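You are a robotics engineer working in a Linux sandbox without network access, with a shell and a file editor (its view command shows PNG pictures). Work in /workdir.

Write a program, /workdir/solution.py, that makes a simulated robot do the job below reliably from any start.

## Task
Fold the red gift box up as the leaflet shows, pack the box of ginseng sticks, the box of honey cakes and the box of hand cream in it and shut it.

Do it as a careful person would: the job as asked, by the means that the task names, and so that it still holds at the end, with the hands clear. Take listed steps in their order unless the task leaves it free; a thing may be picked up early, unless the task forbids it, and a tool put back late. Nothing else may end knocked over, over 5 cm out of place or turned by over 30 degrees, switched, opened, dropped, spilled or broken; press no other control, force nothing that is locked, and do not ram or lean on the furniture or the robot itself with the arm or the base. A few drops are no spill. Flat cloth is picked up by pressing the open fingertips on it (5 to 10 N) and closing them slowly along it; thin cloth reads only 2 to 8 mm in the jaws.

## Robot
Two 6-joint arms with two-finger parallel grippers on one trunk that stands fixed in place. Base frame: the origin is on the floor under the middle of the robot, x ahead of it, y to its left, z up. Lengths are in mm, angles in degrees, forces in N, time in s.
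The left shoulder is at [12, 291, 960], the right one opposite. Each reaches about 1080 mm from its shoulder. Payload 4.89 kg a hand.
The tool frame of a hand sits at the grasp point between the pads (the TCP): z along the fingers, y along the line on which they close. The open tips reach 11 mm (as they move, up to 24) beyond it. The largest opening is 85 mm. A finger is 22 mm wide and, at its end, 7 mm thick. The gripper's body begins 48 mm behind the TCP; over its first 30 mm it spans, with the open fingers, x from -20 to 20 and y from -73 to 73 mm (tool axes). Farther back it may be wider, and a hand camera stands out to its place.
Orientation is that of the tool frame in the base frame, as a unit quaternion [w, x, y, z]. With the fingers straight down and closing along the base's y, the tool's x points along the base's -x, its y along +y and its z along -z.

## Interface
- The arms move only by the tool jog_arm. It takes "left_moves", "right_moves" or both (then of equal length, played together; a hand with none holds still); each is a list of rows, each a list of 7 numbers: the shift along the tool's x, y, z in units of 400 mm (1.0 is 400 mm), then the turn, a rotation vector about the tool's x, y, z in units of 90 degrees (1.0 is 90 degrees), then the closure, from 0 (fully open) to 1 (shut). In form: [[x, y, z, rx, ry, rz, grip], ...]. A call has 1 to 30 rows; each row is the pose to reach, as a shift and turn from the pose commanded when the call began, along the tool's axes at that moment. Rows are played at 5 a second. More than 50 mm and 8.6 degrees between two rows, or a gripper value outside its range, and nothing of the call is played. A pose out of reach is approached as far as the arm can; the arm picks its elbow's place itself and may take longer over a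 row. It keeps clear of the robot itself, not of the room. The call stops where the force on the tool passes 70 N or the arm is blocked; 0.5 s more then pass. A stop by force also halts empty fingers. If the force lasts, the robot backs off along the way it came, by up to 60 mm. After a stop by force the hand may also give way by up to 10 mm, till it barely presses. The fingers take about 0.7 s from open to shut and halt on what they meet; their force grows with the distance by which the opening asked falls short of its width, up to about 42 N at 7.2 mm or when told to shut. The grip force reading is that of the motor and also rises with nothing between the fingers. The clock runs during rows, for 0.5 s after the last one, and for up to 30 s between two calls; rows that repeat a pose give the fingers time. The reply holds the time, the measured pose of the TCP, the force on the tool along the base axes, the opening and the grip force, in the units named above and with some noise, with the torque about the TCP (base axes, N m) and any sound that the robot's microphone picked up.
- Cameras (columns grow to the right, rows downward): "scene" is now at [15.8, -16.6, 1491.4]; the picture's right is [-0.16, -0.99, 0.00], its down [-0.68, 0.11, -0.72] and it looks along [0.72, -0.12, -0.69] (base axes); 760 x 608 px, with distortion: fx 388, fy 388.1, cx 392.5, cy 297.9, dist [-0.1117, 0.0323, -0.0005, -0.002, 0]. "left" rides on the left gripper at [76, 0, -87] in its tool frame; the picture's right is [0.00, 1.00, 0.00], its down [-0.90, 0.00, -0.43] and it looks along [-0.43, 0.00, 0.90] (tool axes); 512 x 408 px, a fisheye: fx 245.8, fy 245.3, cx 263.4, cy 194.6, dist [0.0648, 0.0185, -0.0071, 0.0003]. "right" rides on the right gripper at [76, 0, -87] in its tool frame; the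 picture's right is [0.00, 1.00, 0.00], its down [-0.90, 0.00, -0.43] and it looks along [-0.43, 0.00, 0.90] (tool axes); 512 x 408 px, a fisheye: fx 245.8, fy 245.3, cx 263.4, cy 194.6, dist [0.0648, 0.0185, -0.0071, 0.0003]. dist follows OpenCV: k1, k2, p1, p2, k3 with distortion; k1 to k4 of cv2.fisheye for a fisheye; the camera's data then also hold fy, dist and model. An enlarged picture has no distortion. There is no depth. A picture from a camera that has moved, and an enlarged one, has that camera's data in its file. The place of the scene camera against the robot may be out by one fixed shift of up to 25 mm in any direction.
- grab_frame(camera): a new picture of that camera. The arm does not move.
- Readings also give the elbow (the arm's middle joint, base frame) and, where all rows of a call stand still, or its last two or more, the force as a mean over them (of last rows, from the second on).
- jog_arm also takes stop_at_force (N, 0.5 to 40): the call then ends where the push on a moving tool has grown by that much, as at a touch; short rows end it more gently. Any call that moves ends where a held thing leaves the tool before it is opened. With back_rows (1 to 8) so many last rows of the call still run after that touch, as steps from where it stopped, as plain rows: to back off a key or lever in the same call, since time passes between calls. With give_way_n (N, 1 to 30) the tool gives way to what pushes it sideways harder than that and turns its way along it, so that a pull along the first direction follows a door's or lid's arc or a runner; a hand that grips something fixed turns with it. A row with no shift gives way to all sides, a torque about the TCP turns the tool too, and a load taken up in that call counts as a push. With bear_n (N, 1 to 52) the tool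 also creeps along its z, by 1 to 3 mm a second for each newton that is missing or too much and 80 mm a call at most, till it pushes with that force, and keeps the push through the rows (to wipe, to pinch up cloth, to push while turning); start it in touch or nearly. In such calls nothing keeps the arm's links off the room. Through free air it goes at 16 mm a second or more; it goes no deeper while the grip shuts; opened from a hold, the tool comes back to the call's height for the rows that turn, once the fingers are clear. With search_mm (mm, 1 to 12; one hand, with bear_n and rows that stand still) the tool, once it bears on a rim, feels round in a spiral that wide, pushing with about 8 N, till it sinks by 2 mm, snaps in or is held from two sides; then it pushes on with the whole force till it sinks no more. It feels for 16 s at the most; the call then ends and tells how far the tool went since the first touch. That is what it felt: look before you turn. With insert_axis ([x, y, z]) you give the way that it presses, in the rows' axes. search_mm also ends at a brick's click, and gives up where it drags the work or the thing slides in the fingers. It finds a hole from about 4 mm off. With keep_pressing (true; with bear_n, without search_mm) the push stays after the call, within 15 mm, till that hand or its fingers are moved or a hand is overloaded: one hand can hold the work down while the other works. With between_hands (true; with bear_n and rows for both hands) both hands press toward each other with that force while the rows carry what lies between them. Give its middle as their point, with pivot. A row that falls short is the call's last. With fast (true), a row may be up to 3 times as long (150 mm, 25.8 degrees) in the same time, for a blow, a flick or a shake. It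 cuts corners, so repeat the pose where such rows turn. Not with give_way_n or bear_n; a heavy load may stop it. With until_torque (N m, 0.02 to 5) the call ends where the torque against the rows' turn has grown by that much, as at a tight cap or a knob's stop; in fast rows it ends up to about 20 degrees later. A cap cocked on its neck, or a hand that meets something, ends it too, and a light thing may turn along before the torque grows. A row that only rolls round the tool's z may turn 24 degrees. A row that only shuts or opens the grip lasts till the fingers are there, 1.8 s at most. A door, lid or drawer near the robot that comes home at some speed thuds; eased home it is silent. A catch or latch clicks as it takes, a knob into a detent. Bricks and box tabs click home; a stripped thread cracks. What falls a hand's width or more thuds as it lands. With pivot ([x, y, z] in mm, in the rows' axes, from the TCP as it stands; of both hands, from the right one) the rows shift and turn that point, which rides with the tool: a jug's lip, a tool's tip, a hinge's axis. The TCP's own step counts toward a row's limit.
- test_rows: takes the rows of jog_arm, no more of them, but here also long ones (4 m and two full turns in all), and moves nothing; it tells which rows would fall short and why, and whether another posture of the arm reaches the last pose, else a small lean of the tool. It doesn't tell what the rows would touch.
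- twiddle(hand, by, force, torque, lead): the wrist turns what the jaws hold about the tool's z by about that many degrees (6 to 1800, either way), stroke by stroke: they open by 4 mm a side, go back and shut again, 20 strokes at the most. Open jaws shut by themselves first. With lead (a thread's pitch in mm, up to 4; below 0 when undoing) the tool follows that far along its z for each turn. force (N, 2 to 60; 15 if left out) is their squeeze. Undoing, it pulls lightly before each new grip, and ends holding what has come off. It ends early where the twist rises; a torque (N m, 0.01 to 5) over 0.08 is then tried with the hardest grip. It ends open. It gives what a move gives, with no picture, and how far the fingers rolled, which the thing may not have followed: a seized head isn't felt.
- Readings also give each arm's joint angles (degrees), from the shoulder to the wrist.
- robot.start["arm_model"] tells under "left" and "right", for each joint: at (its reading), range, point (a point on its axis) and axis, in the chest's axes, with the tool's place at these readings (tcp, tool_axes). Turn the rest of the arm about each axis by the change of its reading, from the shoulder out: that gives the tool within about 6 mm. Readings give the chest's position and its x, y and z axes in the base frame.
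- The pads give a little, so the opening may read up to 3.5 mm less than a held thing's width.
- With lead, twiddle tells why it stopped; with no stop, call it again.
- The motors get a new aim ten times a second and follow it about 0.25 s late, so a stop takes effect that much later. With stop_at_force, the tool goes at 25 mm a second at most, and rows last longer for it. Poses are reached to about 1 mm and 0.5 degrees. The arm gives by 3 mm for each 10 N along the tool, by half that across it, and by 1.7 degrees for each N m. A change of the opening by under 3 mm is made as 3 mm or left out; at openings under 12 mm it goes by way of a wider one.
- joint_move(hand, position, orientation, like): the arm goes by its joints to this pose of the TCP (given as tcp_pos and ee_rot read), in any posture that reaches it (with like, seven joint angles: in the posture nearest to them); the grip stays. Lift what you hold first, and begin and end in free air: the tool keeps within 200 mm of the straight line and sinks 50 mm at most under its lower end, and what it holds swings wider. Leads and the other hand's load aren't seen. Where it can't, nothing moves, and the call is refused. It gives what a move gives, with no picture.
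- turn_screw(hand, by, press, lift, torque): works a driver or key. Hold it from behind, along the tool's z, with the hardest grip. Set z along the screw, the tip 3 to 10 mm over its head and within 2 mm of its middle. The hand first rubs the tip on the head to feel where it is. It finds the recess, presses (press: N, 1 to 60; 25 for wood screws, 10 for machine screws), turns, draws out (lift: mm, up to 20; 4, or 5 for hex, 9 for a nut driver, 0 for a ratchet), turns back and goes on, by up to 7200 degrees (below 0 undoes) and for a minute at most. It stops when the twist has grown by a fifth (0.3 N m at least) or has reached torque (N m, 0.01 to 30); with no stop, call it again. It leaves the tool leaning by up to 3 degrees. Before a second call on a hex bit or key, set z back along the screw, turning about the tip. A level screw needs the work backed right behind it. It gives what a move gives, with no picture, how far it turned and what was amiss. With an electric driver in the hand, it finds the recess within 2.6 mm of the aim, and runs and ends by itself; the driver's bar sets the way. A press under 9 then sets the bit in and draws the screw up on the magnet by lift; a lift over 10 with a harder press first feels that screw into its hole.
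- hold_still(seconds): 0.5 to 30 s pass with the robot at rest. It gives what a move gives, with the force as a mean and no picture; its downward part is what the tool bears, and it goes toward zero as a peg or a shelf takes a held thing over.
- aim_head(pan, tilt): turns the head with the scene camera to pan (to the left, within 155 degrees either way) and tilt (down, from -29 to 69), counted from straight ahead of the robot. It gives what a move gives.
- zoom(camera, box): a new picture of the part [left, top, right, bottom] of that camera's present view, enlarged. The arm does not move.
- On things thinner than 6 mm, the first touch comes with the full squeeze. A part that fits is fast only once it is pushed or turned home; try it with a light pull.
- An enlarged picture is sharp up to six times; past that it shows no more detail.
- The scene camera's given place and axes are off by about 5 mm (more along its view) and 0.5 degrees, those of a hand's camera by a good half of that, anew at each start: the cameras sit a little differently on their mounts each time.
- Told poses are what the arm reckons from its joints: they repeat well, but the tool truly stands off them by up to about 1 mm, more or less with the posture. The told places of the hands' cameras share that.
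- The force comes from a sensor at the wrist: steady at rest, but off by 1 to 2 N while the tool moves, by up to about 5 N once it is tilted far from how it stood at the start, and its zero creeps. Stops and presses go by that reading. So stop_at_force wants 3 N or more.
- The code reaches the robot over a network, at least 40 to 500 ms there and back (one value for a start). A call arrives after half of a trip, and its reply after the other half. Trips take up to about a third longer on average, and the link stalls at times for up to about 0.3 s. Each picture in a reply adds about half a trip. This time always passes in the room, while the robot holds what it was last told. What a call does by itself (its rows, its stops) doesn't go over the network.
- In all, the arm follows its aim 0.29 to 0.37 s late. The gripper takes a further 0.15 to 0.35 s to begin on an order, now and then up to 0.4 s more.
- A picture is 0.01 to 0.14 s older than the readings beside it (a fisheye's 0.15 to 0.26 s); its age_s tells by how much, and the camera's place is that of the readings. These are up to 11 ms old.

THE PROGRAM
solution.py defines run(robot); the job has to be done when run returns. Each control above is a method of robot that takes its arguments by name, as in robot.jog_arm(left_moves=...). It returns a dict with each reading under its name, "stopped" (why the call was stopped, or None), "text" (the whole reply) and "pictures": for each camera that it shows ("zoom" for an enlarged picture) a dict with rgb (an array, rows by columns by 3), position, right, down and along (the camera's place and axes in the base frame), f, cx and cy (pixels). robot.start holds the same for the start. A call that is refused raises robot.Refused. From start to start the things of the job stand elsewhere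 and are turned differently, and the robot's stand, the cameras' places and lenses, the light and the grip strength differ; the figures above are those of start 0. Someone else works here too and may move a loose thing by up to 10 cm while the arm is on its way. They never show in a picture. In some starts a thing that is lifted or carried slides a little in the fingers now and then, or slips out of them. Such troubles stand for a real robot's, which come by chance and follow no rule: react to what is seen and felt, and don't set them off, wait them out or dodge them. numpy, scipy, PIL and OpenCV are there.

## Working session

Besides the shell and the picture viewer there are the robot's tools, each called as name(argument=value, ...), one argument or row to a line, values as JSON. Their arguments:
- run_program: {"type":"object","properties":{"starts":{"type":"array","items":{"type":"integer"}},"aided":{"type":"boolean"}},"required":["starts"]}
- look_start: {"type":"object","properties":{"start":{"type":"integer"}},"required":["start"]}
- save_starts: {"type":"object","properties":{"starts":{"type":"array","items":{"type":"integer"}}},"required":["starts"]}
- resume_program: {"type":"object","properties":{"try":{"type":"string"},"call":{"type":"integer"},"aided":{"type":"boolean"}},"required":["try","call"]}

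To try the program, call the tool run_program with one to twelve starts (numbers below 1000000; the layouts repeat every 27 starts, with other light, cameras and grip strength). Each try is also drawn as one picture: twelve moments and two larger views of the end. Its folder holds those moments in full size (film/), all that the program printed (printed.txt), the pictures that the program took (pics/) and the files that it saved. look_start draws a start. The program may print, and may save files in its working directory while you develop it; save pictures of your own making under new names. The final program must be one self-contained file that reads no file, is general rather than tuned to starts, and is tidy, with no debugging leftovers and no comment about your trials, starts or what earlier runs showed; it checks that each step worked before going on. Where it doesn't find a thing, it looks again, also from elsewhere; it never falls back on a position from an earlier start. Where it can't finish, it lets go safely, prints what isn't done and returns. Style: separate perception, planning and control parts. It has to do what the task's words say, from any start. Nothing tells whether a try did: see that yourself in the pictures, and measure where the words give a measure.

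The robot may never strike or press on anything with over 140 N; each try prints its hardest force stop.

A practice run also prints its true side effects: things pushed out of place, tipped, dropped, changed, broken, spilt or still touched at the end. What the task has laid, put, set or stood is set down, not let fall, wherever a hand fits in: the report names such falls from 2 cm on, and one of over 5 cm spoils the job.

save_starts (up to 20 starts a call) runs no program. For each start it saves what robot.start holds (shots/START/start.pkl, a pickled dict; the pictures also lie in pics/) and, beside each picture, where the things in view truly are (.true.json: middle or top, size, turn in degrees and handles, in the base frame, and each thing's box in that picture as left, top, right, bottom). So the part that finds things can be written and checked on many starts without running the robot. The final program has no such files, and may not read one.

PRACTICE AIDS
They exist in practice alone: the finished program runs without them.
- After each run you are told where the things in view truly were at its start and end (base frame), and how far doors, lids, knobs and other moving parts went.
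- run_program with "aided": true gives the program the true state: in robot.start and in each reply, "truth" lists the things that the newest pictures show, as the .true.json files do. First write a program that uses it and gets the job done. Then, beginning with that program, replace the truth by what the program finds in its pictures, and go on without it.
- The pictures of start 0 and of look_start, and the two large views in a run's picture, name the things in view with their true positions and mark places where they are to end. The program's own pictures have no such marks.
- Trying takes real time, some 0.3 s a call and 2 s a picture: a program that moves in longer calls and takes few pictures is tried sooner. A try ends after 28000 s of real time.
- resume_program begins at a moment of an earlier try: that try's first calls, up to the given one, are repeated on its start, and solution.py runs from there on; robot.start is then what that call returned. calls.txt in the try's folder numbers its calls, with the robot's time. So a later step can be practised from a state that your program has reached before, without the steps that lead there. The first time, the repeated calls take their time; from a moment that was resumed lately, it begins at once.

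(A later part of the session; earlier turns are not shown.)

```bash
cd /workdir && cat src/a_model.py src/b_see.py
```

```text
"""Folds the red gift box, packs the three small boxes in it and shuts it.

The box frame lies on the table under the middle of the box's floor: x runs along the long
side to the right, y towards the lid, z up. Lengths are in mm, angles in degrees, forces in N.
A fold angle is 0 on the flat blank and 90 on the finished box.
"""
from dataclasses import dataclass, field, replace
from typing import NamedTuple

import cv2
import numpy as np
from scipy.spatial.transform import Rotation


# ======================================================================================
# Geometry, and the things of the job
# ======================================================================================

def vec(*values):
    return np.array(values, float)


def sind(degrees):
    return np.sin(np.radians(degrees))


def cosd(degrees):
    return np.cos(np.radians(degrees))


def unit(v):
    return v / np.linalg.norm(v, axis=-1, keepdims=True)


def wrap(degrees):
    return (degrees + 180) % 360 - 180


def turn(axis, degrees):
    return cv2.Rodrigues(np.radians(degrees) * np.asarray(axis, float))[0]


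X, Y, Z = np.eye(3)
LEFT, RIGHT = -1, 1
FRONT, BACK = -1, 1
SIDE = {LEFT: "left", RIGHT: "right"}
WALL = {FRONT: "front", BACK: "back"}

CARD = 3.0          # thickness
WALL_Y = 59.0       # hinges of the front and back walls
EAR_X = 95.0        # hinges of the ears
SIDE_X = 98.3       # hinges of the outer side walls
WING_X = 87.0       # hinges of the lid's wings
RIM_Z = 76.5        # the lid's hinge on the finished box
LID_LENGTH = 114.4


class Panel(NamedTuple):
    """A convex piece of the blank. Each corner comes with the kind of the edge that starts there:
    "c" is cut, "f" is a fold and "-" is not straight enough to be measured."""
    parent: str
    hinge: tuple
    axis: np.ndarray
    corners: list
    edges: str


def blank_panels():
    def oblong(x, y0, y1):
        return [(-x, y0), (x, y0), (x, y1), (-x, y1)]

    flap = [(81, 248.4), (81, 299), (78.6, 308), (72, 314.6), (63, 317)]
    panels = {
        "floor": Panel("", (0, 0), X, oblong(SIDE_X, -WALL_Y, WALL_Y), "ffff"),
        "front": Panel("floor", (0, -WALL_Y), -X, [(96, -59), (-96, -59), (-96, -134.5), (-12, -134.5),
                                                   (12, -134.5), (96, -134.5)], "ffc-cf"),
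        "back": Panel("floor", (0, WALL_Y), X, oblong(96, WALL_Y, 134), "ffff"),
        "lid": Panel("back", (0, 134), X, oblong(WING_X, 134, 248.4), "ffff"),
        "flap": Panel("lid", (0, 248.4), X, flap + [(-x, y) for x, y in flap[::-1]], "cccccccccf"),
    }
    ear = [(95, 62), (146, 62.5), (149, 66), (149, 117), (125, 130.5), (95, 132)]
    wing = [(87, 138), (98, 139), (120, 149), (140, 168), (152, 187), (152, 219), (87, 243)]
    outer = [(SIDE_X, -60.5), (173.3, -60.5), (173.3, 60.5), (SIDE_X, 60.5)]
    strip = [(173.3, -57), (180.1, -57), (180.1, 57), (173.3, 57)]
    inner = [(180.1, -57), (254, -53), (254, -17), (254, 17), (254, 53), (180.1, 57)]
    for side, name in SIDE.items():
        parts = [("front ear", "front", EAR_X, [(x, -y) for x, y in ear], "c-cccf"),
                 ("back ear", "back", EAR_X, ear, "c-cccf"),
                 ("wing", "lid", WING_X, wing, "ccccccf"),
                 ("outer", "floor", SIDE_X, outer, "cfcf"),
                 ("strip", f"{name} outer", 173.3, strip, "----"),
                 ("inner", f"{name} strip", 180.1, inner, "c-c-cf")]
        for part, parent, x, corners, edges in parts:
            panels[f"{name} {part}"] = Panel(parent, (side * x, 0), -side * Y,
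                                             [(side * a, b) for a, b in corners], edges)
    return panels


PANELS = blank_panels()


@dataclass
class Box:
    """Where the gift box is in the base frame, and how far its panels are folded."""
    origin: np.ndarray
    yaw: float
    folds: dict = field(default_factory=lambda: dict.fromkeys(PANELS, 0.0))

    @property
    def axes(self):
        return turn(Z, self.yaw)

    def to_base(self, points):
        return self.origin + np.asarray(points, float) @ self.axes.T

    def from_base(self, points):
        return (points - self.origin) @ self.axes

    def folded(self, folds):
        return replace(self, folds={**self.folds, **folds})

    def placements(self):
        """Rotations and shifts that take each panel from the flat blank to the base frame."""
        placed = {"": (self.axes, self.origin)}
        for name, panel in PANELS.items():
            rotation, shift = placed[panel.parent]
            hinge = vec(*panel.hinge, CARD / 2)
            fold = turn(panel.axis, self.folds[name])
            placed[name] = rotation @ fold, shift + rotation @ (hinge - fold @ hinge)
        return tuple(np.array([placed[name][k] for name in PANELS]) for k in (0, 1))


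class Good(NamedTuple):
    name: str
    length: float
    width: float


GOODS = [Good("box of ginseng sticks", 125, 54), Good("box of honey cakes", 110, 52),
         Good("box of hand cream", 120, 42)]
GOOD_HEIGHT = 17.0
TRAY_FLOOR = 4.0
ROUGH_TABLE_HEIGHT = 725.0      # only to start the search; the cameras and the fingers measure it


# ======================================================================================
# Perception
# ======================================================================================

CAMERAS = ("scene", "left", "right")
CARD_REDNESS = 0.105


class View:
    """A picture with its camera. `mount` is the camera's error: a shift and a turn in its own axes."""

    def __init__(self, camera, picture, mount):
        self.camera, self.picture = camera, picture
        self.told_axes = unit(np.array([picture[k] for k in ("right", "down", "along")], float))
        self.position, self.axes = self.placed(mount)
        self.rgb = cv2.GaussianBlur(np.asarray(picture["rgb"], np.float32), (0, 0), 0.6)

    def placed(self, mount):
        position = self.picture["position"] + mount[:3] @ self.told_axes
        return position, cv2.Rodrigues(np.radians(mount[3:]))[0] @ self.told_axes

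    def project(self, points):
        x, y, z = np.moveaxis((points - self.position) @ self.axes.T, -1, 0)
        data, k = self.picture, self.picture.get("dist")
        if data.get("model") == "fisheye":
            radius = np.maximum(np.hypot(x, y), 1e-9)
            angle = np.arctan2(radius, z)
            seen = angle < 1.15
            scale = angle * np.polyval([*k[::-1], 1], angle ** 2) / radius
            x, y = x * scale, y * scale
        else:
            x, y = x / np.maximum(z, 1), y / np.maximum(z, 1)
            r2 = x * x + y * y
            seen = (z > 1) & (r2 < 2.5)
            if k is not None and len(k):
                scale = np.polyval([k[4], k[1], k[0], 1], r2)
                x, y = (x * scale + 2 * k[2] * x * y + k[3] * (r2 + 2 * x * x),
                        y * scale + 2 * k[3] * x * y + k[2] * (r2 + 2 * y * y))
        pixels = np.stack([data["cx"] + data["f"] * x, data["cy"] + data.get("fy", data["f"]) * y], -1)
        return np.where(seen[..., None], pixels, -100.0)

    def colours(self, points, image=None):
        """The picture at a two-dimensional array of points; black where they are out of view."""
        pixels = self.project(points).astype(np.float32)
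        return cv2.remap(self.rgb if image is None else image, pixels[..., 0], pixels[..., 1], cv2.INTER_LINEAR)


def red_part(rgb):
    """Zero for wood and for grey, and linear in the colour, so blur doesn't shift an edge."""
    return rgb @ np.float32([0.57, -1, 0.43])


def redness(rgb):
    return red_part(rgb) / (rgb.sum(-1) + 30)


def is_card(rgb):
    return redness(rgb) > CARD_REDNESS


def is_wood(rgb):
    r, g, b = np.moveaxis(rgb, -1, 0)
    return (redness(rgb) < 0.07) & (r > 1.25 * b + 12) & (g > 1.12 * b + 6) & (r > 80)


class Outline:
    """Points along the panels' edges and on their faces, as they lie on the flat blank."""

    def __init__(self, spacing=5.0):
        most = max(len(panel.corners) for panel in PANELS.values())
        self.normals = np.zeros((len(PANELS), most, 2))
        self.offsets = np.ones((len(PANELS), most))
        edges, faces = [], []
        for index, panel in enumerate(PANELS.values()):
            corners = np.array(panel.corners, float)
            for k, (a, b, kind) in enumerate(zip(corners, np.roll(corners, -1, 0), panel.edges)):
                normal = unit(vec(b[1] - a[1], a[0] - b[0]))
                normal *= np.sign(normal @ (a - corners.mean(0)))
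                self.normals[index, k], self.offsets[index, k] = normal, normal @ a
                count = 0 if kind == "-" else int(np.linalg.norm(b - a) / spacing)
                edges += [(index, kind == "c", *(a + (b - a) * (j + 1) / (count + 1) + normal * (kind == "f")), *normal)
                          for j in range(count)]
            low, high = corners.min(0) + 10, corners.max(0) - 5
            faces += [(index, x, y, CARD / 2) for x in np.arange(low[0], high[0], 26)
                      for y in np.arange(low[1], high[1], 26)
                      if (self.normals[index] @ (x, y) < self.offsets[index]).all()]
        edges, faces = np.array(edges), np.array(faces)
        self.panel, self.cut = edges[:, 0].astype(int), edges[:, 1] > 0
        self.point, self.outward = edges[:, 2:4], np.pad(edges[:, 4:], ((0, 0), (0, 1)))
        self.face_panel, self.face_point = faces[:, 0].astype(int), faces[:, 1:]

    def cast(self, placements, eye, points):
        """How far from the eye the rays through the points meet card, and whether that is on a face."""
        rotations, shifts = placements
        start = np.einsum("pji,pj->pi", rotations, eye - shifts)
        rays = unit(points - eye) @ rotations
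        near = np.where(start[:, 2] > CARD / 2, CARD, 0.0)
        hits = []
        for level in (near, CARD - near):
            reach = (level - start[:, 2])[:, None] / (rays[..., 2] + 1e-12)
            flat = start[:, None, :2] + reach[..., None] * rays[..., :2]
            inside = (flat @ self.normals.transpose(0, 2, 1) <= self.offsets[:, None]).all(-1)
            hits.append(np.where(inside & (reach > 0), reach, np.inf).min(0))
        return np.minimum(*hits), np.isfinite(hits[0]) & (hits[0] <= hits[1])


OUTLINE = Outline()


def place_points(placements, panel, points):
    return np.einsum("nij,nj->ni", placements[0][panel], points) + placements[1][panel]


class Edges:
    """The points of the box's edges at which a view should show red giving way to another colour."""

    def __init__(self, view, box, panels=None):
        placements = rotations, shifts = box.placements()
        wanted = np.array([panels is None or name in panels for name in PANELS])[OUTLINE.panel]
        panel, cut = OUTLINE.panel[wanted], OUTLINE.cut[wanted]
        face = rotations[panel, :, 2]
        upper = ((view.position - shifts[panel]) * face).sum(1) > CARD / 2
        flat = np.c_[OUTLINE.point[wanted], CARD * upper]
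        point = place_points(placements, panel, flat)
        outward = np.einsum("nij,nj->ni", rotations[panel], OUTLINE.outward[wanted])
        along, ray = np.cross(face, outward), unit(point - view.position)
        across = unit(np.cross(ray, along))
        across *= np.sign((across * outward).sum(1))[:, None]
        distance = np.linalg.norm(point - view.position, axis=1)
        pixel = np.maximum(distance / view.picture["f"], 0.6)
        steps = np.stack([-1.2 - 1.5 * pixel, 0.3 + 0.2 * pixel, 1.3 * pixel, 4 + 2 * pixel])
        reach, on_face = (a.reshape(4, -1) for a in OUTLINE.cast(
            placements, view.position, (point + steps[..., None] * across).reshape(-1, 3)))
        bare = np.isinf(reach[2:]).all(0)
        keep = ((abs((face * ray).sum(1)) > 0.2) & on_face[0] & (abs(reach[0] - distance) < 5 - 5 * steps[0])
                & (bare | cut & ~on_face[1] & ~on_face[2] & (reach[1:3] > distance - 3).all(0)))
        self.view = view
        self.panel, self.flat, self.point, self.along, self.across, self.pixel, self.bare = (
            a[keep] for a in (panel, flat, point, along, across, pixel, bare))

    def shifts(self, reach):
        """How far outward of each point the nearest such edge lies in the picture; nan for none within reach."""
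        if not len(self.point):
            return np.zeros(0)
        reach = np.broadcast_to(reach, self.pixel.shape)
        half = int((2 * reach / self.pixel).max()) + 12
        offsets = np.arange(-half, half + 1) * self.pixel[:, None] / 2
        rgb = self.view.colours(self.point[:, None] + offsets[..., None] * self.across[:, None])
        red, share, light = red_part(rgb), redness(rgb), rgb.sum(-1)

        def at(values, steps):
            return np.roll(values, -steps, 1)

        drop = at(red, -2) - at(red, 2)
        inside = at(share, -4)
        outside = np.min([at(share, k) for k in range(1, 6)], 0)
        gripper = (at(share, 11) < 0.07) & (at(light, 11) < 0.8 * at(light, -4))
        found = ((drop >= at(drop, -1)) & (drop > at(drop, 1)) & (drop > 0.22 * at(red, -4)) & ~gripper
                 & (inside > CARD_REDNESS) & (outside < 0.65 * inside) & (abs(offsets) <= reach[:, None]))
        best = np.arange(len(drop)), np.where(found, abs(offsets), np.inf).argmin(1)
        before, peak, after = at(drop, -1)[best], drop[best], at(drop, 1)[best]
        fraction = (after - before) / np.maximum(4 * peak - 2 * before - 2 * after, 1e-6)
        return np.where(found.any(1), offsets[best] + fraction * self.pixel / 2, np.nan)

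    def contradicted(self):
        """Points with wood where the card should be, or card where there should be none."""
        if not len(self.point):
            return np.zeros(0, bool)
        offsets = (2.5 + 1.5 * self.pixel)[:, None] * vec(-1, 1)
        rgb = self.view.colours(self.point[:, None] + offsets[..., None] * self.across[:, None])
        return is_wood(rgb[:, 0]) | self.bare & is_card(rgb[:, 1])


def support(views, box, panels=None):
    """How many edge points the views confirm, and how many they contradict."""
    edges = [Edges(view, box, panels) for view in views]
    return (sum(np.isfinite(e.shifts(1.5 + e.pixel / 2)).sum() for e in edges),
            sum(e.contradicted().sum() for e in edges))


def search_box(view, box, reach, step, turns):
    """The best match of the box's shape to the red in the view, on a grid of places round `box`."""
    evidence = cv2.GaussianBlur(is_card(view.rgb) - 0.7 * is_wood(view.rgb).astype(np.float32), (0, 0), 1.5)
    edges = Edges(view, box)
    faces = box.from_base(place_points(box.placements(), OUTLINE.face_panel, OUTLINE.face_point))
    ring = box.from_base((edges.point + 14 * edges.across)[edges.bare][::4])
    points, signs = np.vstack([faces, ring]), np.r_[np.ones(len(faces)), -np.ones(len(ring))]
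    grid = np.arange(-reach, reach + 1, step)
    shifts = np.array([(x, y, 0.0) for x in grid for y in grid])
    scores = np.array([view.colours(replace(box, yaw=box.yaw + t).to_base(points) + shifts[:, None], evidence) @ signs
                       for t in turns])
    t, s = np.unravel_index(scores.argmax(), scores.shape)
    return replace(box, origin=box.origin + shifts[s], yaw=wrap(box.yaw + turns[t]))


def scan_fold(views, box, name, low, high, step=2.5):
    """The fold angle in a range at which most edges of the panel, and of those it carries, are seen."""
    carried = {name}
    for other, panel in PANELS.items():
        if panel.parent in carried:
            carried.add(other)
    hinge, axis = vec(*PANELS[name].hinge, 0), PANELS[name].axis

    def score(angle):
        total = 0.0
        for view in views:
            edges = Edges(view, box.folded({name: angle}), carried)
            slack = 2 + np.radians(step) * np.linalg.norm(np.cross(edges.flat - hinge, axis), axis=1)
            total += np.nansum(1 - (edges.shifts(slack) / slack) ** 2) - 0.5 * edges.contradicted().sum()
        return total

    return max(np.arange(low, high + step, step), key=score)


def fit_box(views, box, mounts, fold_spread, height_spread=0.0, mount_spread=None, reaches=(10, 5, 3, 2.5)):
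    """Robust least squares on the edges. What is given a spread is fitted along with the box's place.
    Returns the box and the cameras' mounts."""
    mount_spread = mount_spread or {}
    names, cameras = list(fold_spread), list(mount_spread)
    spread = np.concatenate([[30, 30, height_spread + 1e-6, 10], list(fold_spread.values()), *mount_spread.values()])

    def state(p):
        folds = {name: box.folds[name] + d for name, d in zip(names, p[4:])}
        errors = {camera: mounts[camera] + d for camera, d in zip(cameras, p[4 + len(names):].reshape(-1, 6))}
        return Box(box.origin + p[:3], box.yaw + p[3], {**box.folds, **folds}), {**mounts, **errors}

    def residuals(p, matches):
        fitted, errors = state(p)
        placements, parts = fitted.placements(), []
        for view, panel, flat, plane, pixel in matches:
            position, axes = view.placed(errors[view.camera])
            parts.append((((place_points(placements, panel, flat) - position) @ axes.T) * plane).sum(1) / pixel)
        return np.concatenate(parts)

    p = np.zeros(len(spread))
    for reach in reaches:
        fitted, errors = state(p)
        matches = []
        for view in views:
            view.position, view.axes = view.placed(errors[view.camera])
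            edges = Edges(view, fitted)
            shifts = edges.shifts(reach)
            ok = np.isfinite(shifts)
            rays = edges.point[ok] + shifts[ok, None] * edges.across[ok] - view.position
            planes = unit(np.cross(rays, edges.along[ok])) @ view.axes.T
            matches.append((view, edges.panel[ok], edges.flat[ok], planes, np.hypot(edges.pixel[ok], 0.7)))
        error = residuals(p, matches)
        slopes = np.stack([(residuals(p + d, matches) - error) / 0.01 for d in np.eye(len(p)) * 0.01], 1)
        step = np.zeros(len(p))
        for scale in (reach, reach / 2, reach / 4, reach / 4):
            weighted = slopes.T / (1 + ((error + slopes @ step) / scale) ** 2) / 4
            step = -np.linalg.solve(weighted @ slopes + np.diag(spread ** -2.0), weighted @ error + p / spread ** 2)
        p += step
    fitted, errors = state(p)
    for view in views:
        view.position, view.axes = view.placed(errors[view.camera])
    return fitted, errors
```

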